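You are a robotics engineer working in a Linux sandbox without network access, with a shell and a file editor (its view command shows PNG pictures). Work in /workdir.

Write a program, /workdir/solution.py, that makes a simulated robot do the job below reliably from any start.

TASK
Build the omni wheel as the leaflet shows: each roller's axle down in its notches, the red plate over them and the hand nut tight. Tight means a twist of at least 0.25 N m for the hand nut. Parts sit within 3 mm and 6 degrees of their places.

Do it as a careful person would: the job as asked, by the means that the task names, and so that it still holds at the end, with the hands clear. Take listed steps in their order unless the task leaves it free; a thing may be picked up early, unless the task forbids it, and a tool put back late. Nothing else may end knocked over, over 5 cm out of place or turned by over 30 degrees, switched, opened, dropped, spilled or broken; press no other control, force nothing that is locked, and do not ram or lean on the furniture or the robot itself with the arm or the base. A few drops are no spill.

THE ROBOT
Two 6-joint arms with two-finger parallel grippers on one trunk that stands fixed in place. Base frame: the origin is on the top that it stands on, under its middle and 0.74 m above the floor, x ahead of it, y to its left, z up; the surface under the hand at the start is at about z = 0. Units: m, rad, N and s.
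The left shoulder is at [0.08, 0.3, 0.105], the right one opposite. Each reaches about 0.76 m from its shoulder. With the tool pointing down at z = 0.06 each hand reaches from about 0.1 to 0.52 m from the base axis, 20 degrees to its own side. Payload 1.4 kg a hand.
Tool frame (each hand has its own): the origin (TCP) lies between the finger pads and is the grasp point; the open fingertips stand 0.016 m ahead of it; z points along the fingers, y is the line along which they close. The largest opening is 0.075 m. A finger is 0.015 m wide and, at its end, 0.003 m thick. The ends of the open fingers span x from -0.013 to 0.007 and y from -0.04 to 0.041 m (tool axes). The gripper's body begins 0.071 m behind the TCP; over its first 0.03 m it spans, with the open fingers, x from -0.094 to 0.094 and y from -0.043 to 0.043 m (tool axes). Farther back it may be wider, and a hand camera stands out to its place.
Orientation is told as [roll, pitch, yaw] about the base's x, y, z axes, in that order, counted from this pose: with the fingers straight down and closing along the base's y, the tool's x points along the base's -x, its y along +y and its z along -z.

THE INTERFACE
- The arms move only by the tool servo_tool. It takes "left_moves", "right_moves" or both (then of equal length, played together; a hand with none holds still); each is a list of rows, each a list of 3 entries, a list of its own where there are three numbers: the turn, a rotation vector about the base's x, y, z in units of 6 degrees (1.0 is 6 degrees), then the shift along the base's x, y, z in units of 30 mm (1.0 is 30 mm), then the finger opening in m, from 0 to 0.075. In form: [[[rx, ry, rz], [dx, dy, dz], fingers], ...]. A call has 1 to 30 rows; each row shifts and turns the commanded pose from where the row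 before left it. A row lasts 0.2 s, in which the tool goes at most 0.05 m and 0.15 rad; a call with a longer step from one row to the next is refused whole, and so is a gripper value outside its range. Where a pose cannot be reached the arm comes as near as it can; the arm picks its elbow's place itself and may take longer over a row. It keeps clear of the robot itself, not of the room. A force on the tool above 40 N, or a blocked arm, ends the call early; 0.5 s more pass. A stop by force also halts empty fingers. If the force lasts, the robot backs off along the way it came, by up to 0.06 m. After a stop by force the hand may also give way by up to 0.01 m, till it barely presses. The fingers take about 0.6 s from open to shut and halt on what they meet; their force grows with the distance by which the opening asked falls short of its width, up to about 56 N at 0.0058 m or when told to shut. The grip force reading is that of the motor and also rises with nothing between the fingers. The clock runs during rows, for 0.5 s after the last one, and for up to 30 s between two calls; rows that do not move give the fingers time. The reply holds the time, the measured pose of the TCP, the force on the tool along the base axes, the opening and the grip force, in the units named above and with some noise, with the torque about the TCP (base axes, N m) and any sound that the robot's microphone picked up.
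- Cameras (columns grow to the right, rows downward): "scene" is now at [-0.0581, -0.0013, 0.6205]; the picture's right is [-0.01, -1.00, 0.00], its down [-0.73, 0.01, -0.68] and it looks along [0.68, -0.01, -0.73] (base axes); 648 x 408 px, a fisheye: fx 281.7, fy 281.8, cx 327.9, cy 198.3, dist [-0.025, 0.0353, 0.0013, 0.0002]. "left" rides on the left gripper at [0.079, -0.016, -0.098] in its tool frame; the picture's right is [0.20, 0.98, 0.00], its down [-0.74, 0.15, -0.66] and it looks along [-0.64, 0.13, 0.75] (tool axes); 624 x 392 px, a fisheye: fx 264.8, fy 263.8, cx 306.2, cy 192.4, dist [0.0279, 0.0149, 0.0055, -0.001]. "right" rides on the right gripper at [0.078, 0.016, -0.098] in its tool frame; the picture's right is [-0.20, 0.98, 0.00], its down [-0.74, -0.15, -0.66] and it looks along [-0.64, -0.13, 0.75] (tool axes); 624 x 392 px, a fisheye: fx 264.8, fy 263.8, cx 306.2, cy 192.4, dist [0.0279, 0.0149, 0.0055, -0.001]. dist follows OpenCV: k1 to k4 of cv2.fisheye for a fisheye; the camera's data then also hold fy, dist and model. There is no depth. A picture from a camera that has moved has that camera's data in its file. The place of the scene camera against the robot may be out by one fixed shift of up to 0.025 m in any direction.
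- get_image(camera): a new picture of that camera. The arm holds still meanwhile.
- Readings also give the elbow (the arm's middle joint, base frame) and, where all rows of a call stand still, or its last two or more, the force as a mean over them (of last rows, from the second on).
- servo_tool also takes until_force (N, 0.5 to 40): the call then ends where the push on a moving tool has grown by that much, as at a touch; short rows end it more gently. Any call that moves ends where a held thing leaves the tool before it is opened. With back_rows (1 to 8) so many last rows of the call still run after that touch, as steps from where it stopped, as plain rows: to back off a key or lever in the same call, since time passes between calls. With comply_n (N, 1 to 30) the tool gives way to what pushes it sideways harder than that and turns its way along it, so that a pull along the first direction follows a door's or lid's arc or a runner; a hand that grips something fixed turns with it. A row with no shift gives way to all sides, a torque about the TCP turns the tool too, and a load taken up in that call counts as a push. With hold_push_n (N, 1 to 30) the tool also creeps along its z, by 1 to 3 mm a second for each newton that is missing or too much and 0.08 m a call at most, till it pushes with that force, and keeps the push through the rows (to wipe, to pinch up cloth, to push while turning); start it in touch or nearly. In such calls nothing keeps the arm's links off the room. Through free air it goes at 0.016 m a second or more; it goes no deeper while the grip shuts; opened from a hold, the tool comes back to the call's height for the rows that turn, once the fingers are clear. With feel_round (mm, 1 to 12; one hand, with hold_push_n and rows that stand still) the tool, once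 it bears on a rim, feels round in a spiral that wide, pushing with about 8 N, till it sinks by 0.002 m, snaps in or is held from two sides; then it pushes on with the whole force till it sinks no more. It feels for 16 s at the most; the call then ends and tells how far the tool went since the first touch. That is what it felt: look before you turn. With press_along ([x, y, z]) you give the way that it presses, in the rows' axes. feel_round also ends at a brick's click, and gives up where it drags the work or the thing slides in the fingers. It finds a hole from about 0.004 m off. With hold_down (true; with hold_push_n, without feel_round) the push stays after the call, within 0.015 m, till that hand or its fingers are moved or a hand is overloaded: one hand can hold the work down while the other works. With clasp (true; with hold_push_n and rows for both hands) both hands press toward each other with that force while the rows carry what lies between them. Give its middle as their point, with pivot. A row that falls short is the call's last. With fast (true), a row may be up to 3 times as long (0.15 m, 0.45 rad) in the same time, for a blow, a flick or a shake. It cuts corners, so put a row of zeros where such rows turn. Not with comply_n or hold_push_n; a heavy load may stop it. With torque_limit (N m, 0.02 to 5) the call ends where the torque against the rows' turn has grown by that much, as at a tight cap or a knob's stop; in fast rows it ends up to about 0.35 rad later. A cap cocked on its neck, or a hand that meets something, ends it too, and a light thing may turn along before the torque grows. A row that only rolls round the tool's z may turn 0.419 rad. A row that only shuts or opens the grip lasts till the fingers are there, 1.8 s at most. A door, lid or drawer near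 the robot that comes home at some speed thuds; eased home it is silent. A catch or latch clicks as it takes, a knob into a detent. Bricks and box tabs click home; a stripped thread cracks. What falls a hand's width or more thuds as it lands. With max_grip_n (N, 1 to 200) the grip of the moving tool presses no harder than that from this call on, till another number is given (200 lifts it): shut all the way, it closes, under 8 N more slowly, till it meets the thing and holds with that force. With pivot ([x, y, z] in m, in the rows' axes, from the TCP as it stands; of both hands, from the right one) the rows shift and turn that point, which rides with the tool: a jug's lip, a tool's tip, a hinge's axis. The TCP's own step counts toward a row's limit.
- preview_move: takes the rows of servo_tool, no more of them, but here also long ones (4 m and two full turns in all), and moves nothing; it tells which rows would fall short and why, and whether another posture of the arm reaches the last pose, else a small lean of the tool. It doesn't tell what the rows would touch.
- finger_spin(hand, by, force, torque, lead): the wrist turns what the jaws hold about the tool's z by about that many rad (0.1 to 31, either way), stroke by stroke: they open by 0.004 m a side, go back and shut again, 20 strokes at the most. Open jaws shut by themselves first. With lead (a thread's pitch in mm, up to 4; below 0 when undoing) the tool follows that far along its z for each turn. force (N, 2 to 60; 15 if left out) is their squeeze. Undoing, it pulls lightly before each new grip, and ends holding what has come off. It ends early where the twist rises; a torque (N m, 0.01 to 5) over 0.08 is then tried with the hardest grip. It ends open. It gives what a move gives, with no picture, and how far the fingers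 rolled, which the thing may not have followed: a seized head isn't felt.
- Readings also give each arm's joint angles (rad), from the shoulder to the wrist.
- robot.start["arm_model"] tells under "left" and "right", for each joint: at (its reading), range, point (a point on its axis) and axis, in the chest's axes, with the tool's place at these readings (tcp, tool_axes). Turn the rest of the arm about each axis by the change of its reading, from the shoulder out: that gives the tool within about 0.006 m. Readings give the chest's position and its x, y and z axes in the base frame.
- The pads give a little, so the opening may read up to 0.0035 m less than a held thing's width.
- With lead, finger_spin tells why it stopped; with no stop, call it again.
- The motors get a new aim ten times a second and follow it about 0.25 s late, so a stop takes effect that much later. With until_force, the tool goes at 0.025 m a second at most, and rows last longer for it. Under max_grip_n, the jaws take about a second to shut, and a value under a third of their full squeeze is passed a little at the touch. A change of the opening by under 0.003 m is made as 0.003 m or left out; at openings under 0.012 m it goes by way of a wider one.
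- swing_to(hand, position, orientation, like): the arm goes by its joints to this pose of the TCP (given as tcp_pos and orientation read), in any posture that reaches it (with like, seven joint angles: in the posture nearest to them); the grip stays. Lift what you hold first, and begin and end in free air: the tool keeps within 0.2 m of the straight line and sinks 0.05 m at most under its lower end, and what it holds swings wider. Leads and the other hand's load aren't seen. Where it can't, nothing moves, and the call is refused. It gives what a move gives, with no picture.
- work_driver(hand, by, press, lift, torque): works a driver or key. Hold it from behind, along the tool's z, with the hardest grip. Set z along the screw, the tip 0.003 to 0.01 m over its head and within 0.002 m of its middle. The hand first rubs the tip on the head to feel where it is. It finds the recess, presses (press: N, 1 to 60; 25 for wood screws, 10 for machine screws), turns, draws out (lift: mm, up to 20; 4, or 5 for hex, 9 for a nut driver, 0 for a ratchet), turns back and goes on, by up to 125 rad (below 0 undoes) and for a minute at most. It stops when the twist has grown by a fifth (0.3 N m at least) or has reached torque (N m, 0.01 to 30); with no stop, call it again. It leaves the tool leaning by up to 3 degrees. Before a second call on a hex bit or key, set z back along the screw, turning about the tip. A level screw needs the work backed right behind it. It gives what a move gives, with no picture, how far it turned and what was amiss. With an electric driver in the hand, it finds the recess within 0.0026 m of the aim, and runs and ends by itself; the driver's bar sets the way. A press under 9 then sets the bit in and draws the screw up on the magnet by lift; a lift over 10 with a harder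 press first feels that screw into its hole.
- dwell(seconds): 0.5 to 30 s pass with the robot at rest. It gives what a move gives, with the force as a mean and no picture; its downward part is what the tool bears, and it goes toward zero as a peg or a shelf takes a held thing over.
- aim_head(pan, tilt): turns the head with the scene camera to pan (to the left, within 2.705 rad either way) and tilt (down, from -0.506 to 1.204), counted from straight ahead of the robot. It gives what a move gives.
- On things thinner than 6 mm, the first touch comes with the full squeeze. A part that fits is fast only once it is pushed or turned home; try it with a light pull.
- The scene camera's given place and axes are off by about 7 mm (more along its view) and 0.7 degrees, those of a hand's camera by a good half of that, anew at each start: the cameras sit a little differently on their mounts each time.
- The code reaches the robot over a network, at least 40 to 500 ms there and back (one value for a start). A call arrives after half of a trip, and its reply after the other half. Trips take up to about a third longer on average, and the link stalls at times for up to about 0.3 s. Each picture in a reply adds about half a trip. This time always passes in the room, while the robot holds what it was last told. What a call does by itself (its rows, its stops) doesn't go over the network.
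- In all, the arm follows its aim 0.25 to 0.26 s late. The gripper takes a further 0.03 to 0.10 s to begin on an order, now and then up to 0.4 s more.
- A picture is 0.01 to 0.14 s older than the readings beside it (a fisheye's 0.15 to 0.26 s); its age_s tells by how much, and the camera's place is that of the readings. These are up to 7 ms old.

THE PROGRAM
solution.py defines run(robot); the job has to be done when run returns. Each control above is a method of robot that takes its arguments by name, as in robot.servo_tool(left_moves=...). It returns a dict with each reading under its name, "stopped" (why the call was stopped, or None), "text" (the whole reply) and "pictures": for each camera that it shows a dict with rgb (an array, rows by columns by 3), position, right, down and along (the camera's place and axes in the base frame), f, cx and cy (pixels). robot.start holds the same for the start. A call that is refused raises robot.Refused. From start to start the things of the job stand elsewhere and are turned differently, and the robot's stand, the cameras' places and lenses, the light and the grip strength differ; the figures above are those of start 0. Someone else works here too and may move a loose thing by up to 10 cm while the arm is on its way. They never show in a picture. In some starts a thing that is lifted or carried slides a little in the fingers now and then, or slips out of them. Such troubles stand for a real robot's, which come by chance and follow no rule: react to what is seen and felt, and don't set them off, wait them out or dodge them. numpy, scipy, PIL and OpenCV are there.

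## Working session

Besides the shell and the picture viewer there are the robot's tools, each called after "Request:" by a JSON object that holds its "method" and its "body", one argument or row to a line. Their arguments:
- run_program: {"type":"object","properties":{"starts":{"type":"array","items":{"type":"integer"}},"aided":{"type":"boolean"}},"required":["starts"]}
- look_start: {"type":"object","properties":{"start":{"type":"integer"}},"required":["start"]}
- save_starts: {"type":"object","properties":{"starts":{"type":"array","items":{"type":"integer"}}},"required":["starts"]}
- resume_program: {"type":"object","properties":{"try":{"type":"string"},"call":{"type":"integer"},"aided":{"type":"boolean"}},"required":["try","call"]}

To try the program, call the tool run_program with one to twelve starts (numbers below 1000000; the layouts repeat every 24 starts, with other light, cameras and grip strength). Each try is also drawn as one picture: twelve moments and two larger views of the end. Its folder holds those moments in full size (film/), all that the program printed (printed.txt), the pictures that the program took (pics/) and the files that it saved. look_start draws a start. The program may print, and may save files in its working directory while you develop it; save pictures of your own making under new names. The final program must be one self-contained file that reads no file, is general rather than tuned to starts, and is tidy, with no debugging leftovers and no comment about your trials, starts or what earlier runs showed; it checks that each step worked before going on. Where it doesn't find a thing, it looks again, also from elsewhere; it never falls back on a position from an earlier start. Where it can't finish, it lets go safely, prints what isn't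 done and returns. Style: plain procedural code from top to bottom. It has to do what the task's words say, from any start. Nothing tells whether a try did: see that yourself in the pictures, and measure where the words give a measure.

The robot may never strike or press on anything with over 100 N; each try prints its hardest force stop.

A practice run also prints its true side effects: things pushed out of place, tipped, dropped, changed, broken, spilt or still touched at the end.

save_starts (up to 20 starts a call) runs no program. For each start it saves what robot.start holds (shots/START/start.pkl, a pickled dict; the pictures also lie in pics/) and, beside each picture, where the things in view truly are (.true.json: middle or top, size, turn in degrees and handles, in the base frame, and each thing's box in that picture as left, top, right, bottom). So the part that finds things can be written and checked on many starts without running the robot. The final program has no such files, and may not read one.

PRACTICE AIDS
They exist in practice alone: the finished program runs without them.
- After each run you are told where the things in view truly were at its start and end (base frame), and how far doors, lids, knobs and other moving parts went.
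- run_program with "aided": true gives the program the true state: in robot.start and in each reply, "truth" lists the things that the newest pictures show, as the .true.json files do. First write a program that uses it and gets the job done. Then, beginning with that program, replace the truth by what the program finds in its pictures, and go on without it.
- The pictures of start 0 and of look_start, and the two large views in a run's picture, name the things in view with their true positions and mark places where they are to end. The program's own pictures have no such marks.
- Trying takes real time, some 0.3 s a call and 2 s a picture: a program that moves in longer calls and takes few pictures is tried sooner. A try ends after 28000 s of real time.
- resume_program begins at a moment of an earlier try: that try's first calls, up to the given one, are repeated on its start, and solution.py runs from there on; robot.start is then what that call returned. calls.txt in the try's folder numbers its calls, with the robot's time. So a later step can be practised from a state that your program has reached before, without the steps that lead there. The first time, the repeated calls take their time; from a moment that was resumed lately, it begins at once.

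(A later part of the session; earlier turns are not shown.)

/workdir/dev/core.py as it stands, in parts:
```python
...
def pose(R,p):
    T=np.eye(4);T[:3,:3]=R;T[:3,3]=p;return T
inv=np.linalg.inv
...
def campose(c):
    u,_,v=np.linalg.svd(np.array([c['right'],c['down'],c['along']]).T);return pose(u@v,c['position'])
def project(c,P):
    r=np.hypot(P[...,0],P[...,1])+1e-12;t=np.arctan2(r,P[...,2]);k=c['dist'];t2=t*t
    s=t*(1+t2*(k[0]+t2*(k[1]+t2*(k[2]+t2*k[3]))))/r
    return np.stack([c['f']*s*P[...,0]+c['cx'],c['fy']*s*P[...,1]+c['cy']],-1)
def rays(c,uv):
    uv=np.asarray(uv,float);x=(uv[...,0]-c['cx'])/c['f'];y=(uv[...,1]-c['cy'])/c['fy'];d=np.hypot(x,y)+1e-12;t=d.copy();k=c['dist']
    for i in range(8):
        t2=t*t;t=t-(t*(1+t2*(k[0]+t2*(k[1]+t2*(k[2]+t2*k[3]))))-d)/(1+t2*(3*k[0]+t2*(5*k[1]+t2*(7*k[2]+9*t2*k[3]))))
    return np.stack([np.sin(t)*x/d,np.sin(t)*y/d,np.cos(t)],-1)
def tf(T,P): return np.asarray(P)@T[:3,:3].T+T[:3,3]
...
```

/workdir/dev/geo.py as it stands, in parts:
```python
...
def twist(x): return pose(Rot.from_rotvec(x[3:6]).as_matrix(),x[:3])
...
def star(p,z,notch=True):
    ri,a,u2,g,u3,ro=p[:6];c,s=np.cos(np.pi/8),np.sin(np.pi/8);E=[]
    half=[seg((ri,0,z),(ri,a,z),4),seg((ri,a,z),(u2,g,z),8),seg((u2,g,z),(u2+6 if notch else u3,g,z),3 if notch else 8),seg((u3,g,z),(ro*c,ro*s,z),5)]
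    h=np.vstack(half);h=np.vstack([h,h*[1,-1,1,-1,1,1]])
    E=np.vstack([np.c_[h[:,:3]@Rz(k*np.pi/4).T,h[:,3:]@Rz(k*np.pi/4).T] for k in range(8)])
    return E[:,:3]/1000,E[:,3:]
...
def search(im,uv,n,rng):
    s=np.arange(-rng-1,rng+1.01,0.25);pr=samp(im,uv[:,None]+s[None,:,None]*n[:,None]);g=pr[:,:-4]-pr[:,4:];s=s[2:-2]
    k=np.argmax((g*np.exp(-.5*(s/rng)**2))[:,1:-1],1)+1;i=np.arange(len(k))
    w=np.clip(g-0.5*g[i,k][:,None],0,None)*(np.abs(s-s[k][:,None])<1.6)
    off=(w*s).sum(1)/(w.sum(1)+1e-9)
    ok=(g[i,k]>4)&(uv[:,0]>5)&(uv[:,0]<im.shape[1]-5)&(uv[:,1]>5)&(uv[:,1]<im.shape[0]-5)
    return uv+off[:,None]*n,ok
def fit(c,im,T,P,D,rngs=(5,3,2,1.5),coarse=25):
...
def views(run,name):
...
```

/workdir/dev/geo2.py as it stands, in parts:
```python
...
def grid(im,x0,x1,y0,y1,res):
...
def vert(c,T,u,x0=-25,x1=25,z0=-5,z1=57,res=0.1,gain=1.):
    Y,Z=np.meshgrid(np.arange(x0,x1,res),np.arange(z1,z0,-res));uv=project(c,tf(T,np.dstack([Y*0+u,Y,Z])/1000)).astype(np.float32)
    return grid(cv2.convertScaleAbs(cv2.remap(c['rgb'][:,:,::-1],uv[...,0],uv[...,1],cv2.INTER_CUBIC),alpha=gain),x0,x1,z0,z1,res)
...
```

View /workdir/dev/m.png

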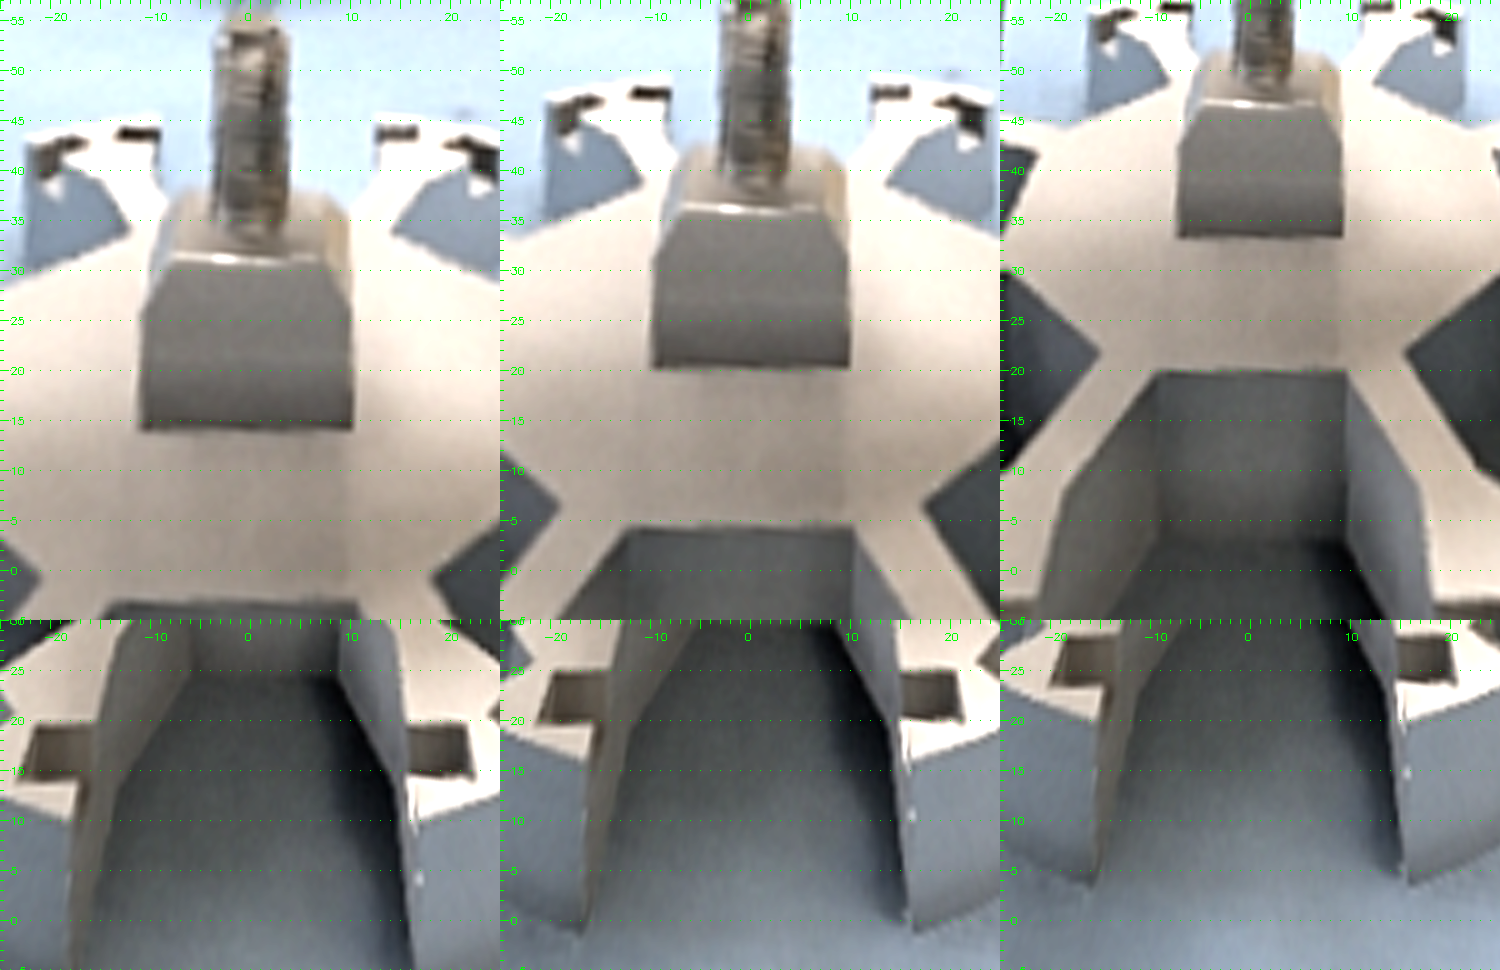

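```bash
cd /workdir/dev; cat > geo3.py <<'E'
from geo2 import *
V=pickle.load(open('hub13.pkl','rb'))
def top(c,T,z,x0,x1,y0,y1,res):
    X,Y=np.meshgrid(np.arange(x0,x1,res),np.arange(y1,y0,-res));uv=project(c,tf(T,np.dstack([X,Y,X*0+z])/1000)).astype(np.float32)
    return cv2.remap(c['rgb'][:,:,::-1],uv[...,0],uv[...,1],cv2.INTER_CUBIC)
R=[top(v['c'],v['T']@pose(Rz(k*np.pi/4),[0,0,0]),20,42,67,5,30,.05) for v in V for k in range(8)]
a=grid(np.percentile(R,25,0).astype(np.uint8),42,67,5,30,.05)
V=[v for v in views('007_start13','plate') if v['h']=='right'][7:21]
P,D=star(p,6,False)
for v in V:
    x=v['c']['rgb'].astype(np.float32);v['im']=x[...,0]-.5*x[...,1]-.5*x[...,2]
    T=inv(campose(v['c']))@v['W']
    for co in (25,0):
        C=inv(T)[:3,3];facing=((C-P)[:,0]*D[:,1]-(C-P)[:,1]*D[:,0])>0;Q=P.copy();Q[facing,2]=0
        T,v['m'],v['n'],v['ok'],v['res']=fit(v['c'],v['im'],T,Q,D,rngs=(8,6,5,3,2,1.5) if co else (3,2),coarse=co)
    v['T']=T;print(round(v['ok'].mean(),2),inv(v['T'])[:3,3]*1000,np.median(v['res'][facing]),np.median(v['res'][~facing]))
pickle.dump(V,open('plate13.pkl','wb'))
R=[top(v['c'],v['T']@pose(Rz(k*np.pi/2),[0,0,0]),18,-25,25,-25,25,.1) for v in V for k in range(4)]
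b=grid(cv2.convertScaleAbs(np.mean(R,0),alpha=2.5),-25,25,-25,25,.1)
v=V[3];c=inv(v['T'])[:3,3];T=v['T']@pose(Rz(np.round(np.arctan2(c[1],c[0])/(np.pi/2))*np.pi/2),[0,0,0])
v2=V[4]
cv2.imwrite('m.png',np.vstack([np.hstack([a,b]),np.hstack([grid(cv2.convertScaleAbs(top(v2['c'],v2['T'],18,-25,25,-25,25,.1),alpha=2),-25,25,-25,25,.1),vert(v['c'],T,64,z0=-5,z1=45,gain=2.5)])]))
E
python3 geo3.py
```

```text
0.86 [ -7.31 -20.85 181.  ] 0.6028061180180335 0.05473014373559552
0.82 [ 69.78   1.38 146.54] 0.14439028454894187 -0.046988565603333525
0.7 [127.68  16.83 115.79] -0.7540131551560781 -0.11014405608450308
0.53 [140.98  25.77  84.44] -0.851119191421835 -0.24838861413828986
0.82 [ 53.2   54.44 149.54] 0.06930750865414112 -0.0612240968306841
0.71 [ 73.27 100.44 117.73] -0.7085119708624801 -0.1290561186424551
0.56 [ 82.62 115.14  85.98] -0.892946665377144 -0.3054052628057733
0.84 [ -0.58  70.8  152.89] 0.16645601984421535 -0.04462376818440414
0.77 [-17.69 120.25 119.21] -0.7509020504328483 -0.117962554283862
0.58 [-24.66 140.09  86.89] -0.7055789011307869 -0.3229130145611842
0.83 [ 30.14   6.07 187.86] 0.9465243217936748 0.061391869735042806
0.82 [-46.03  40.91 155.81] 0.6648188206818155 0.003096456841967049
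0.76 [-101.87   70.72  121.7 ] -0.659671970994023 -0.08501180754332069
0.59 [-114.9    77.64   88.03] -0.8485325553411631 -0.2769027350719496
```

View /workdir/dev/m.png

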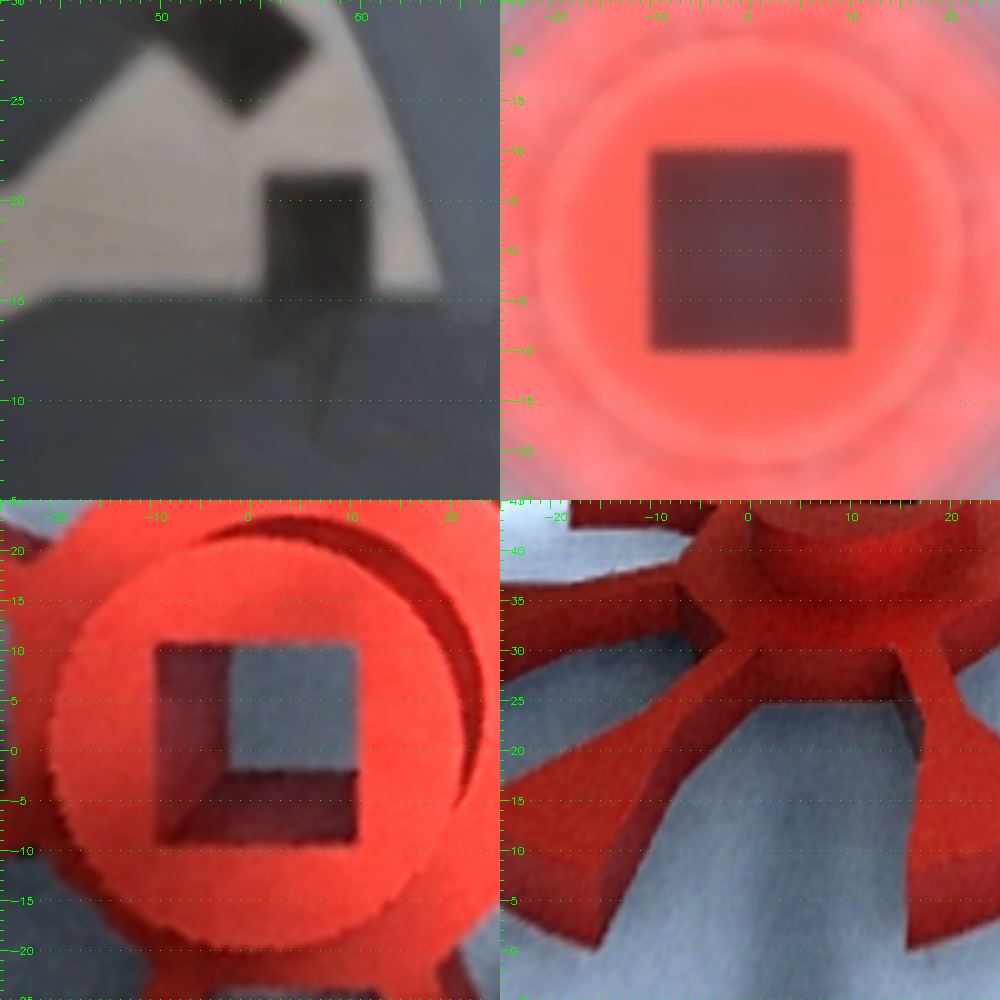

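```bash
cd /workdir/dev; cat > geo4.py <<'E'
from geo2 import *
L=pickle.load(open('../runs/007_start13/log.pkl','rb'));S={'left':[],'right':[]}
for n,k,r in L:
    if 'right_tcp_pos' in r: last=r
    if n=='get_image' and k['camera']!='scene': h=k['camera'];S[h].append((r['pictures'][h],last[h+'_grip_width']))
def mount(h):
    s=1 if h=='left' else -1
    return campose(dict(right=[s*.2029,.9792,0],down=[-.7384,s*.1531,-.6568],along=[-.6431,s*.1332,.7541],position=[.0786,-s*.0161,-.0977]))
out=[]
for h in S:
    X=mount(h);ph=np.radians(np.arange(30,75,0.1));t=np.arange(-.9,.9,0.002)
    Dv=np.stack(np.broadcast_arrays(-np.sin(ph)[:,None],t[None],np.cos(ph)[:,None]),-1)
    ims=[];ws=[]
    for c,w in S[h][:5]:
        uv=project(c,Dv@X[:3,:3]).astype(np.float32);ims.append(cv2.remap(c['rgb'],uv[...,0],uv[...,1],cv2.INTER_LINEAR).astype(np.float32));ws.append(w)
    print(h,ws);out.append(np.hstack([ims[0],ims[3]])[:,:,::-1]*1.5)
    for row in list(range(30,80,6))+list(range(80,300,20)):
        E=[]
        for im,w in zip(ims,ws):
            m=im[row].max(1);d=m<70;e=np.flatnonzero(d[1:]!=d[:-1]);ee=[]
            for sg in (-1,1):
                j=np.argmin(abs(t-(sg*(w/2+0.003)-X[1,3])/0.125));dn=[i for i in e if d[i+1]];up=[i for i in e if d[i]]
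                runs=[(a,min([b for b in up if b>a],default=899)) for a in dn]
                if not runs: ee+=[np.nan]*2;continue
                a,b=min(runs,key=lambda r:max(r[0]-j,j-r[1]));ee+=[t[a]+.001,t[b]+.001] if max(a-j,j-b)<40 else [np.nan]*2
            E.append(ee)
        E=np.array(E);o=[]
        for j in range(4):
            sg=-1 if j<2 else 1
            if np.isnan(E[:4,j]).any(): o.append('-');continue
            k=np.polyfit(sg*np.array(ws[:4])/2,E[:4,j],1);rho=1/k[0];err=np.std(np.polyval(k,sg*np.array(ws[:4])/2)-E[:4,j])*rho*1000
            o.append(str(np.round((X[:3,3]+[-np.sin(ph[row])*rho,k[1]*rho,np.cos(ph[row])*rho])*1000,1)) if abs(err)<.2 else '?')
        if set(o)-set('-?'): print(row,*o)
cv2.imwrite('m.png',cv2.resize(np.clip(np.vstack(out),0,255).astype(np.uint8),None,fx=.8,fy=.8))
E
python3 geo4.py
cat > geo5.py <<'E'
from geo2 import *
A=np.linspace(0,2*np.pi,64,endpoint=False)
def cloud(p):
    L,re,rf,ch=p;xs=np.linspace(-(L-ch),L-ch,11);pr=[(-L,rf)]+[(x,12-(12-re)*(x/(L-ch))**2) for x in xs]+[(L,rf)]
    return np.vstack([np.c_[np.full(64,x),r*np.cos(A),r*np.sin(A)] for x,r in pr])/1000
V=[v for v in views('007_start13','rubber') if v['h']=='left'][19:35]
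for v in V:
    x=v['c']['rgb'].astype(np.float32);im=.5*x[...,0]+.5*x[...,1]-x[...,2];T=inv(campose(v['c']))@v['W']@pose(np.eye(3),[0,0,.012]);u=project(v['c'],T[:3,3])
    n,lab,st,ce=cv2.connectedComponentsWithStats((im>15).astype(np.uint8));k=1+np.argmin(np.linalg.norm(ce[1:]-u,axis=1)+1e3*(st[1:,4]<300))
    co=max(cv2.findContours((lab==k).astype(np.uint8),cv2.RETR_EXTERNAL,cv2.CHAIN_APPROX_NONE)[0],key=len)[:,0].astype(float)
    t=np.roll(co,-3,0)-np.roll(co,3,0);t/=np.linalg.norm(t,axis=1)[:,None];nn=np.c_[-t[:,1],t[:,0]]
    if ((co-ce[k])*nn).sum()<0: nn=-nn
    m,ok=search(im,co[::2],nn[::2],2);v['m']=m[ok];T[:3,3]=rays(v['c'],ce[k])*np.linalg.norm(T[:3,3]);v['T']=T
def res(v,x,p):
    h=cv2.convexHull(project(v['c'],tf(v['T']@twist(np.r_[x[:3],0,x[3:]]),cloud(p))).astype(np.float32))
    return np.array([cv2.pointPolygonTest(h,(float(a),float(b)),True) for a,b in v['m']])
p=np.array([14,10.5,9,1.2])
for it in range(14):
    AA=[];bb=[]
    for v in V:
        r=res(v,np.zeros(5),p);w=1/np.sqrt(1+(r/(3 if it<4 else .3))**2);st=np.r_[[1e-5]*3,[1e-3]*2,[.01]*4]
        J=np.array([(res(v,e[:5],p+e[5:])-r) for e in np.diag(st)]).T*w[:,None];r=r*w
        x=-np.linalg.lstsq(J[:,:5],r)[0]*st[:5]*.8;v['T']=v['T']@twist(np.r_[x[:3],0,x[3:]]);N=np.eye(len(r))-J[:,:5]@np.linalg.pinv(J[:,:5]);AA.append(N@J[:,5:]);bb.append(N@r)
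    if it>4: p-=np.linalg.lstsq(np.vstack(AA),np.hstack(bb))[0]*.01*.8
print(p,np.hstack(bb).std())
for v in V:
    E=campose(v['c'])@v['T'];print((E[:3,3]-v['W'][:3,3])*1000,np.degrees([np.arctan2(E[1,0],E[0,0]),np.arcsin(E[2,0])]))
ims=[]
for v in (V[3],V[15],V[2]):
    c=inv(v['T'])[:3,3];T=v['T']@pose(Rx(np.arctan2(c[2],c[1]))@Rz(np.pi/2),[0,0,0]);ims.append(vert(v['c'],T,0,z0=-15,z1=15,gain=1.5))
cv2.imwrite('m2.png',np.hstack(ims))
E
python3 geo5.py
```

```text
left [0.0749, 0.0601, 0.045, 0.0299, 0.0151]
36 [ 9.4 -1.   6.5] [7.7 1.7 9. ] [ 6.2  2.6 11.2] [8.2 5.2 8.3]
42 [ 8.8 -1.5  5.1] [ 5.1  1.6 10.4] [5.9 1.7 9.3] [8.3 5.6 5.8]
48 [ 8.6 -2.   3. ] [ 3.2  1.5 10.8] [4.  1.7 9.7] [8.4 5.8 3.3]
54 [ 8.5 -2.5  1. ] [2.6 1.7 9.2] [ 1.2  2.3 11.2] [8.3 6.3 1.3]
60 [ 8.4 -2.9 -1. ] [1.5 1.7 8.4] [-0.2  2.  10.7] [ 8.8  6.4 -1.6]
66 [ 8.7 -3.1 -3.6] [-0.5  1.7  8.7] ? [ 7.8  7.5 -2.4]
72 [ 8.4 -3.6 -5.2] [-1.6  1.7  7.9] [-3.   1.9  9.8] [ 8.1  7.5 -4.9]
78 [ 8.7 -3.8 -7.6] [-2.7  1.7  7.1] ? [ 8.   8.  -6.7]
80 [ 8.6 -4.  -8.1] [-3.   1.7  6.8] [-5.4  2.2  9.8] [ 8.6  7.7 -8.1]
100 [  9.1  -5.1 -14.9] [-6.6  1.6  3.9] [-6.9  1.4  4.2] [  8.9   8.5 -14.6]
120 [  8.7  -6.8 -20. ] [-11.1   1.4   1.9] [-9.5  1.3  0.1] [  8.3  10.7 -19.6]
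140 [  8.9  -9.  -25.5] [-13.2   1.4  -2.7] [-13.2   1.5  -2.7] [  8.7  12.5 -25.3]
160 [  9.2 -11.  -30.7] [-16.8   1.3  -5.6] [-15.8   1.4  -6.6] [  8.5  14.8 -30. ]
180 [  9.4 -12.9 -35.4] [-19.9   1.1  -9. ] [-18.2   1.3 -10.5] [  8.2  17.  -34.3]
200 [  9.8 -14.6 -40. ] [-23.7   0.7 -11.9] ? [  8.3  18.7 -38.7]
220 ? [-25.9   0.7 -16.1] ? [  8.5  20.3 -43. ]
240 ? [-29.8   0.4 -18.9] ? [  8.5  22.  -46.8]
260 [  9.3 -19.6 -51. ] [-32.5   0.1 -22.8] ? ?
280 [ 11.  -20.3 -55.5] [-36.3  -0.2 -25.9] ? ?
right [0.0749, 0.0601, 0.045, 0.0299, 0.0151]
30 [ 7.6 -6.3 11.6] [-0.  -4.4 23.3] [ 2.9 -3.2 18.9] [ 6.6  1.  13.1]
36 [ 8.  -6.5  8.6] ? [ 1.7 -3.3 18.1] [ 6.2  1.4 11.2]
42 [ 6.9 -7.8  7.9] [-4.4 -4.9 24.5] ? ?
48 [ 7.2 -8.1  5. ] [-7.1 -5.2 25.5] ? [6.5 2.2 6.1]
54 [ 6.9 -8.7  3.2] [-8.  -5.  24.2] ? [8.3 2.3 1.3]
60 ? ? ? [7.5 2.8 0.2]
66 ? ? ? [ 7.1  3.2 -1.5]
72 ? ? ? [ 7.   3.7 -3.4]
78 [  6.5 -10.4  -4.7] ? ? [ 6.7  4.1 -5. ]
80 [  7.1 -10.1  -6.1] ? ? [ 6.4  4.3 -5.3]
100 [  6.2 -13.5 -11.4] ? ? [  6.8   6.6 -12.1]
120 [  6.2 -15.9 -17.3] ? ? [  7.1   9.1 -18.2]
140 [  6.4 -18.1 -22.9] [-20.1  -3.6   4.5] ? ?
160 [  7.  -19.7 -28.6] ? [-20.3  -2.9  -2.2] [  6.6  13.5 -28.2]
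180 [  6.5 -22.2 -32.8] ? ? [  6.7  15.5 -33. ]
200 [  7.3 -23.4 -37.8] [-26.7  -2.7  -9.3] [-27.9  -2.4  -8.4] [  7.3  17.2 -37.8]
220 [  6.5 -25.9 -41.3] [-30.9  -3.5 -12.1] [-30.9  -2.1 -12.1] [  7.5  18.8 -42.2]
240 - - [-35.5  -1.5 -14.8] [  7.5  20.5 -46. ]
260 - - [-39.7  -1.2 -17.9] [  7.4  21.9 -49.7]
280 - - [-41.9  -1.  -22.4] [  7.4  21.9 -53.2]
[15.25 10.67  8.86  1.54] 0.14297307150403032
[-0.38  2.38 16.21] [170.18   1.51]
[-1.9   7.13 18.14] [170.72  -0.76]
[-4.4   7.5  18.09] [170.6    1.03]
[-6.96  7.77 16.63] [169.98   1.94]
[-1.23  4.04 15.78] [169.81   0.78]
[-1.44  5.67 17.16] [171.66   2.05]
[-1.96  4.9  17.35] [170.63  -1.07]
[-3.21  3.4  18.11] [170.32  -1.54]
[-2.11  6.42 14.44] [169.48  -2.62]
[ 0.05  5.79 16.26] [170.34  -0.58]
[ 1.85  4.74 17.42] [170.04  -1.98]
[ 1.94  1.83 18.4 ] [170.95  -2.2 ]
[-3.66  8.24 13.78] [170.21   1.89]
[ 0.62  7.24 16.33] [170.51   0.53]
[ 3.4   6.33 17.45] [170.81  -0.44]
[ 6.16  3.95 17.26] [169.97  -2.26]
```

View /workdir/dev/m.png

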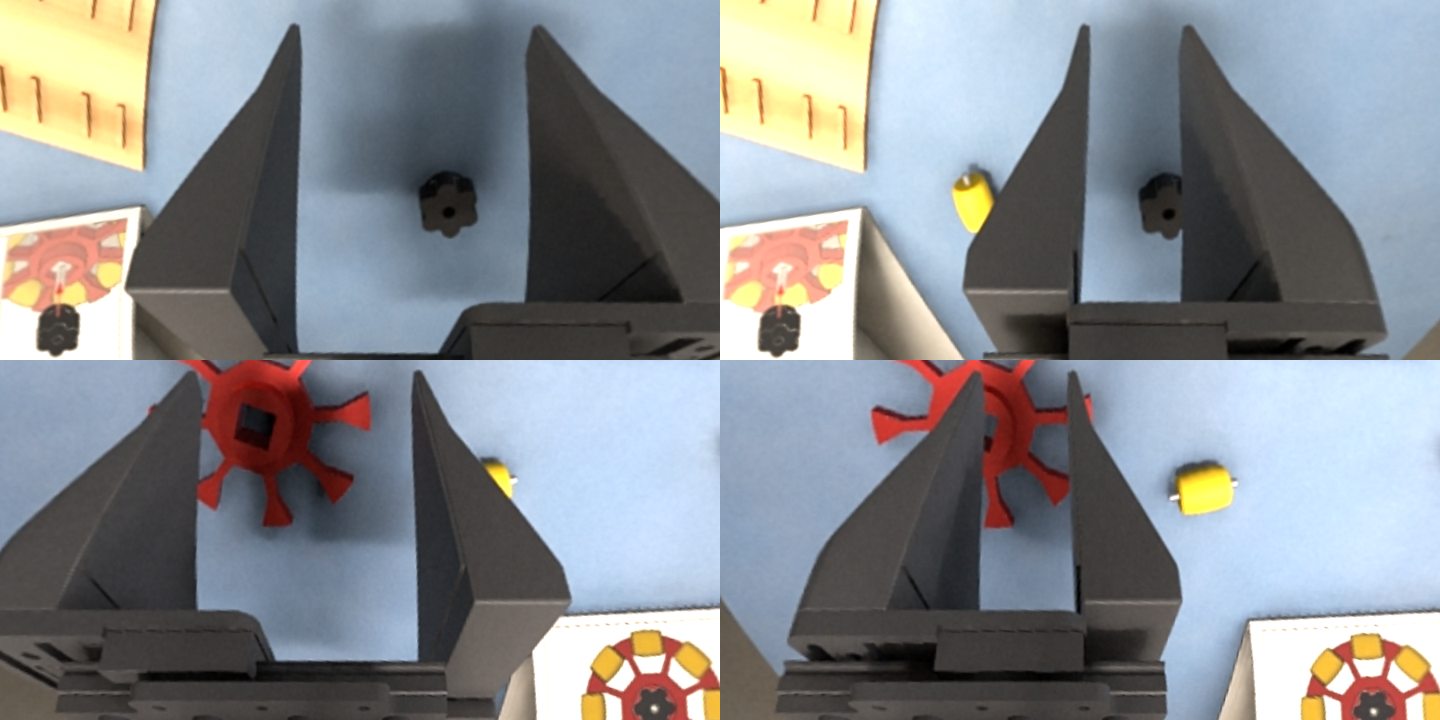

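View /workdir/dev/m2.png

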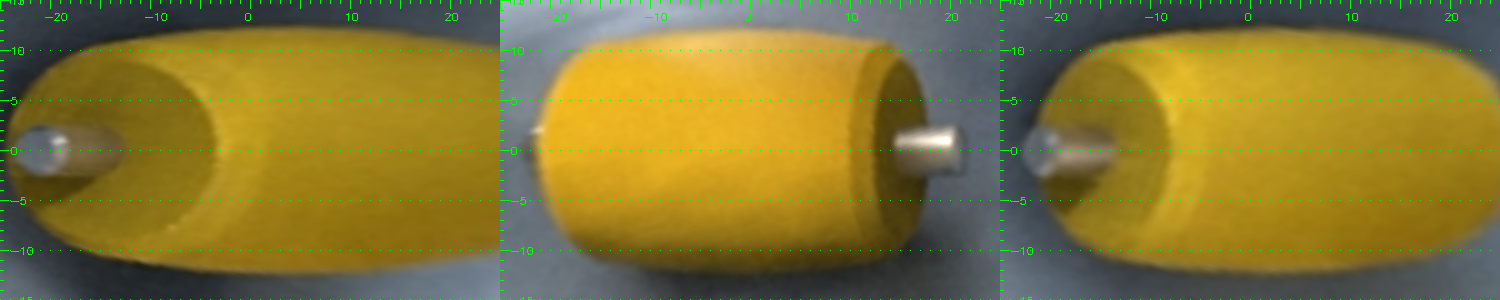

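```bash
cd /workdir/dev; cat > geo6.py <<'E'
from geo2 import *
V=pickle.load(open('hubviews.pkl','rb'));V13=pickle.load(open('hub13.pkl','rb'))
p0=p*64/66
for Vs,pp,z in ((V[:30],p0,16),(V[30:],p0,16),(V13,p,20)):
    A=[];b=[]
    for v in Vs:
        if v['ok'].mean()<.7: continue
        def f(x):
            c=dict(v['c']);c['f']*=1+x[6]/100;c['fy']*=1+x[6]/100+x[9]/100;c['cx']+=x[7];c['cy']+=x[8];c['dist']=c['dist']+[x[10]/100,0,0,0]
            return (((project(c,tf(v['T']@twist(x[:6]),star(pp+np.r_[x[11:],0],z)[0]))-v['m'])*v['n']).sum(1))[v['ok']]
        r=f(np.zeros(16));J=np.array([(f(e*1e-6)-r)/1e-6 for e in np.eye(16)]).T;N=np.eye(len(r))-J[:,:6]@np.linalg.pinv(J[:,:6]);A.append(N@J[:,6:]);b.append(N@r)
    A=np.vstack(A);b=np.hstack(b);x=-np.linalg.lstsq(A,b)[0];print(x,pp[:5]+x[5:],np.sqrt(np.diag(inv(A.T@A)))[:5]*.17,b.std(),(b+A@x).std())
# plate thickness
V=pickle.load(open('plate13.pkl','rb'))
for H in (6,7,8,9):
    P,D=star(p,H,False);o=[]
    for v in V:
        C=inv(v['T'])[:3,3];facing=((C-P)[:,0]*D[:,1]-(C-P)[:,1]*D[:,0])>0;Q=P.copy();Q[facing,2]=0
        T,m,n,ok,res=fit(v['c'],v['im'],v['T'],Q,D,rngs=(3,2,1.5),coarse=0);o.append([ok.mean(),res[ok].std(),res[ok].mean()])
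    print(H,np.mean(o,0))
V=[v for v in views('007_start13','nut') if v['h']=='left'][7:19]
ims=[]
for v in V:
    u=project(v['c'],(inv(campose(v['c']))@v['W']@[0,0.005,.013,1])[:3]).astype(int);im=cv2.copyMakeBorder(v['c']['rgb'][:,:,::-1],70,70,70,70,0)[u[1]+5:u[1]+135,u[0]+5:u[0]+135]
    ims.append(cv2.resize((255*(im/255)**.55).astype(np.uint8),None,fx=2,fy=2,interpolation=cv2.INTER_CUBIC))
cv2.imwrite('m.png',np.vstack([np.hstack(ims[:6]),np.hstack(ims[6:])]))
A=np.linspace(0,2*np.pi,40,endpoint=False)
def cyl(x,y,r,z0,z1): return np.vstack([np.c_[x+r*np.cos(A),y+r*np.sin(A),A*0+z] for z in (z0,z1)])/1000
def parts(p): return [cyl((20-p[0])*np.cos(a),(20-p[0])*np.sin(a),p[0],p[3],p[4]) for a in np.arange(6)*np.pi/3]+[cyl(0,0,p[1],p[3],p[4]),cyl(0,0,p[2],0,p[3])]
for v in V:
    x=v['c']['rgb'].astype(np.float32);im=-(x[...,2]-.5*x[...,0])*2;T=inv(campose(v['c']))@v['W']@pose(Rz(0.05),[0,0,0]);u=project(v['c'],tf(T,[0,0,.009]))
    mk=((x[...,2]-x[...,0]<6)&(x.max(2)<75)).astype(np.uint8);mk[200:]=0
    n,lab,st,ce=cv2.connectedComponentsWithStats(cv2.morphologyEx(mk,cv2.MORPH_OPEN,np.ones((3,3))));k=1+np.argmin(np.linalg.norm(ce[1:]-u,axis=1)+1e3*(st[1:,4]<300))
    co=max(cv2.findContours((lab==k).astype(np.uint8),cv2.RETR_EXTERNAL,cv2.CHAIN_APPROX_NONE)[0],key=len)[:,0].astype(float)
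    t=np.roll(co,-3,0)-np.roll(co,3,0);t/=np.linalg.norm(t,axis=1)[:,None];nn=np.c_[-t[:,1],t[:,0]]
    if ((co-ce[k])*nn).sum()<0: nn=-nn
    m,ok=search(im,co[::3],nn[::3],2);v['m']=m[ok];c0=tf(T,[0,0,.009]);T[:3,3]+=rays(v['c'],ce[k])*np.linalg.norm(c0)-c0;v['T']=T
def res(v,x,p):
    H=[cv2.convexHull(project(v['c'],tf(v['T']@twist(x),P)).astype(np.float32)) for P in parts(p)]
    return np.r_[[max(cv2.pointPolygonTest(h,(float(a),float(b)),True) for h in H) for a,b in v['m']],x[3:5]*50]
p=np.array([6,15.5,16,3,18])
for it in range(20):
    AA=[];bb=[]
    for v in V:
        r=res(v,np.zeros(6),p);w=1/np.sqrt(1+(r/(3 if it<4 else .4))**2);st=np.r_[[1e-5]*3,[1e-3]*3,[.01]*5]
        J=np.array([(res(v,e[:6],p+e[6:])-r) for e in np.diag(st)]).T*w[:,None];r=r*w
        x=-np.linalg.lstsq(J[:,:6],r)[0]*st[:6]*.8;v['T']=v['T']@twist(x);N=np.eye(len(r))-J[:,:6]@np.linalg.pinv(J[:,:6]);AA.append(N@J[:,6:]);bb.append(N@r)
    if it>4: p-=np.linalg.lstsq(np.vstack(AA),np.hstack(bb))[0]*.01*.8
print(p,np.hstack(bb).std())
for v in V:
    E=campose(v['c'])@v['T'];print((E[:3,3]-v['W'][:3,3])*1000,np.degrees(Rot.from_matrix(E[:3,:3]@v['W'][:3,:3].T).as_rotvec()))
E
python3 geo6.py
```

```text
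[ 0.73  0.06  1.98 -0.11  0.08  0.04 -0.02 -0.02 -0.05  0.03] [30.15  9.02 43.47 14.83 62.27] [0.12 0.31 0.56 0.01 0.03] 0.15040325751675754 0.14535473112825442
[-0.6   1.16 -1.52 -0.22  0.21 -0.02  0.03  0.01  0.04 -0.02] [30.09  9.07 43.5  14.92 62.22] [0.12 0.3  0.55 0.02 0.05] 0.18377151200933944 0.18055652275536918
[ 0.74 -3.05  1.38  0.06 -0.15 -0.06  0.06 -0.01  0.1  -0.  ] [30.99  9.38 44.84 15.44 64.18] [0.06 0.4  0.48 0.03 0.09] 0.21508722866743601 0.198961356049317
6 [ 0.75  0.39 -0.11]
7 [ 0.84  0.28 -0.02]
8 [0.83 0.27 0.21]
9 [0.66 0.34 0.18]
[ 6.   15.07 16.01  4.81 18.29] 0.1998206321019094
[0.5  2.94 5.34] [ 0.04 -2.15  3.63]
[-2.09  5.85  5.13] [ 0.3  -0.02  3.94]
[-4.44  5.57  3.77] [-0.26  0.9   3.49]
[0.35 1.57 4.21] [ 0.77 -0.59  3.3 ]
[-0.36  2.18  4.81] [-0.04 -1.86  3.83]
[-1.51  0.78  4.92] [-1.23 -1.42  3.78]
[0.57 3.28 3.89] [ 0.51 -1.    3.38]
[2.79 0.73 4.72] [ 1.34 -1.78  4.24]
[ 3.34 -2.59  5.  ] [-0.23 -2.44  3.97]
[2.39 4.18 4.26] [ 1.74 -0.59  4.01]
[5.83 1.5  4.41] [ 2.14 -3.01  2.39]
[ 7.4  -0.63  4.62] [ 1.43 -3.94  2.63]
```

View /workdir/dev/m.png

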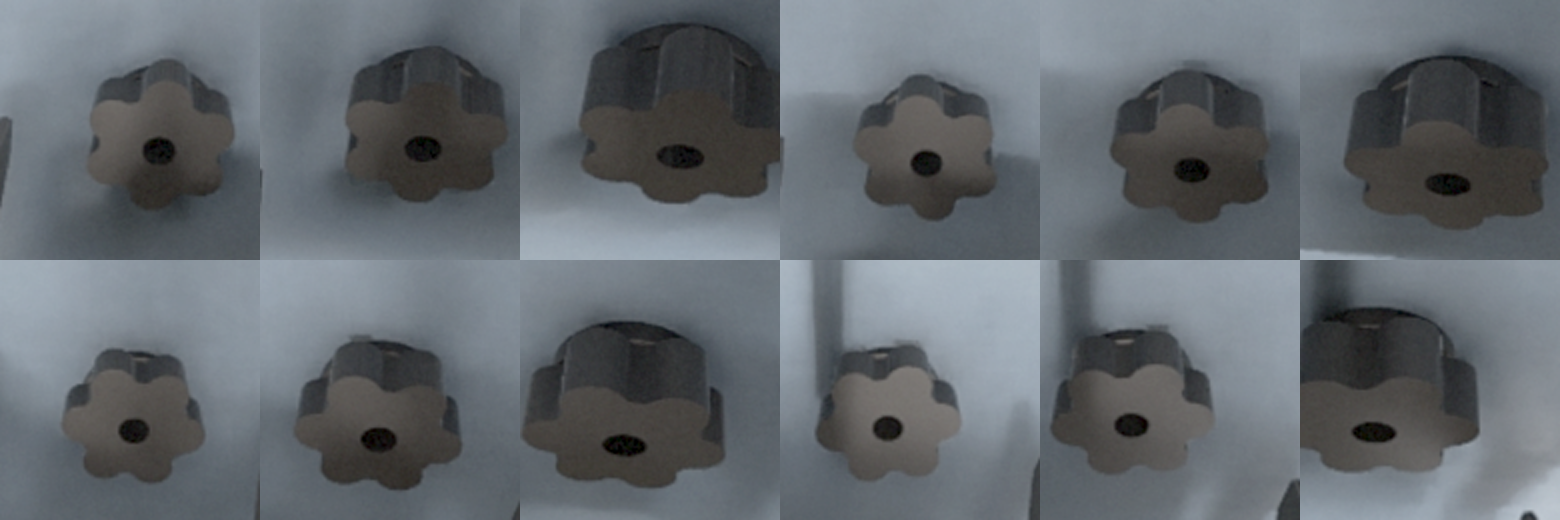

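```bash
cd /workdir/dev; cat > sc1.py <<'E'
from geo import *
LY=pickle.load(open('layouts.pkl','rb'));M=[];XS=[]
for s in range(26):
    c=pickle.load(open(f'../shots/{s}/start.pkl','rb'))['pictures']['scene'];C=campose(c)
    x=c['rgb'].astype(np.float32);im=np.minimum(x[...,0],x[...,1])-x[...,2]
    n,lab,st,ce=cv2.connectedComponentsWithStats((im>25).astype(np.uint8));ce=ce[1:][(st[1:,4]>25)&(st[1:,4]<250)]
    P=np.array([t['centre'] for t in LY[s%24] if t['name']=='rubber roller']);u=project(c,tf(inv(C),P));d=np.linalg.norm(u[:,None]-ce,axis=2);ok=d.min(1)<13;m=ce[d.argmin(1)]
    cam=lambda x:pose(C[:3,:3]@twist(x)[:3,:3],C[:3,3]+x[:3])
    f=lambda x:np.r_[(project(c,tf(inv(cam(x)),P))-m)[ok].ravel()/.4,x[:3]/.015,x[3:]/.01]
    o=least_squares(f,np.zeros(6),loss='soft_l1');r=rays(c,m[ok])@C[:3,:3].T;e=(C[:3,3]+r*((.012-C[2,3])/r[:,2])[:,None]-P[ok])[:,:2]*1000
    print(s,ok.sum(),o.x[:3]*1000,np.degrees(o.x[3:]),'err',e.mean(0),e.std(0));XS.append(o.x)
    Y,X=np.meshgrid(np.arange(.9,-.9,-.0012),np.arange(1.05,-.3,-.0012));uv=project(c,tf(inv(cam(o.x)),np.dstack([X,Y,X*0]))).astype(np.float32)
    M.append(cv2.remap(c['rgb'][:,:,::-1],uv[...,0],uv[...,1],cv2.INTER_LINEAR))
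print(np.mean(XS,0)*1000,np.std(XS,0)*1000)
M=np.array(M);w=(M.max(3)>8).sum(0);im=(M.sum(0,dtype=np.uint16)/np.maximum(w,1)[...,None]).astype(np.uint8)
for k in range(-9,11):
    cv2.line(im,(int((.9-k/10)/.0012),0),(int((.9-k/10)/.0012),2000),(0,255*(k%5==0),255),1);cv2.line(im,(0,int((1.05-k/10)/.0012)),(2000,int((1.05-k/10)/.0012)),(0,255*(k%5==0),255),1)
cv2.imwrite('m.png',im)
E
python3 sc1.py
```

```text
0 7 [  4.96  11.43 -10.43] [-0.28 -0.2   0.32] err [  3.51 -15.11] [2.73 3.2 ]
1 8 [  3.08  -3.85 -10.85] [-0.64 -0.17  0.19] err [ 8.95 -7.12] [4.04 5.64]
2 7 [ -4.12 -12.05  -8.46] [0.18 0.02 0.3 ] err [ 8.51 12.36] [1.17 1.81]
3 8 [ -0.56  -5.57 -17.4 ] [-0.22  0.13 -0.08] err [22.85  0.05] [7.41 3.36]
4 7 [-4.17  3.71  1.34] [-0.31 -0.1   0.2 ] err [ 7.25 -5.88] [1.57 0.61]
5 7 [-1.3   1.17 -1.75] [ 0.05 -0.02 -0.31] err [ 2.35 -3.24] [2.18 1.23]
6 7 [ -7.45   9.15 -16.55] [-0.31  0.12  0.3 ] err [ 20.13 -11.79] [5.54 4.89]
7 6 [-7.46  8.22 -4.79] [ 0.17 -0.07  0.24] err [ 7.55 -7.27] [0.85 0.9 ]
8 8 [-6.05  6.5  -2.99] [-1.02  0.41  0.45] err [ 23.78 -11.93] [5.79 4.35]
9 7 [ -6.1   -5.44 -11.28] [-0.47  1.    0.46] err [28.61 13.79] [4.31 2.6 ]
10 7 [  5.87  -2.94 -32.46] [-0.55  0.   -0.24] err [22.07 -6.31] [ 8.27 10.86]
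11 8 [  9.68  -0.1  -24.43] [-0.05  0.23 -0.09] err [11.03 -3.84] [6.38 8.99]
12 7 [  4.45  15.26 -16.36] [-0.86  0.07  0.36] err [ 26.1  -24.88] [9.45 6.38]
13 7 [-5.54  8.99 -2.1 ] [-0.3  -0.11  0.01] err [ 11.16 -11.54] [1.22 1.53]
14 8 [ 10.93   7.72 -22.34] [-0.44 -0.06 -0.37] err [ 14.11 -13.82] [7.74 6.31]
15 8 [  2.73  -3.43 -14.28] [-0.18 -0.08  0.16] err [ 8.53 -1.59] [5.36 5.08]
16 8 [ -6.13   0.05 -14.8 ] [-0.17  0.27  0.56] err [23.06 -3.26] [6.08 4.19]
17 8 [-8.32  2.23 -6.03] [-0.98 -0.27 -0.49] err [ 32.12 -21.21] [6.24 9.4 ]
18 7 [  8.35  10.88 -20.83] [ 0.29 -0.64 -0.77] err [ -2.66 -24.88] [4.17 8.32]
19 8 [-12.1    2.73  -5.26] [-0.5   0.65 -0.  ] err [23.96  3.82] [1.77 2.62]
20 7 [ -7.16  -2.   -18.59] [-0.3   0.09  0.37] err [27.22 -3.49] [6.53 5.5 ]
21 8 [-12.22  -0.76  -3.29] [-0.74  0.07 -0.44] err [25.47 -0.72] [2.97 3.12]
22 7 [-0.85 -8.1  -0.53] [-0.24 -0.16 -0.69] err [4.05 3.79] [3.55 2.12]
23 7 [  9.33  -6.01 -18.54] [-0.18  0.23  0.34] err [5.6 5.6] [8.09 5.62]
24 7 [ 10.24  -1.85 -23.75] [-0.77  0.36  0.11] err [11.65  4.38] [5.76 7.88]
25 8 [ -0.55  -9.92 -13.87] [-1.49  0.2   0.9 ] err [31.24 -3.3 ] [9.98 9.06]
[ -0.79   1.   -12.33  -6.94   1.33   1.2 ] [6.96 6.98 8.51 7.   5.36 6.88]
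```

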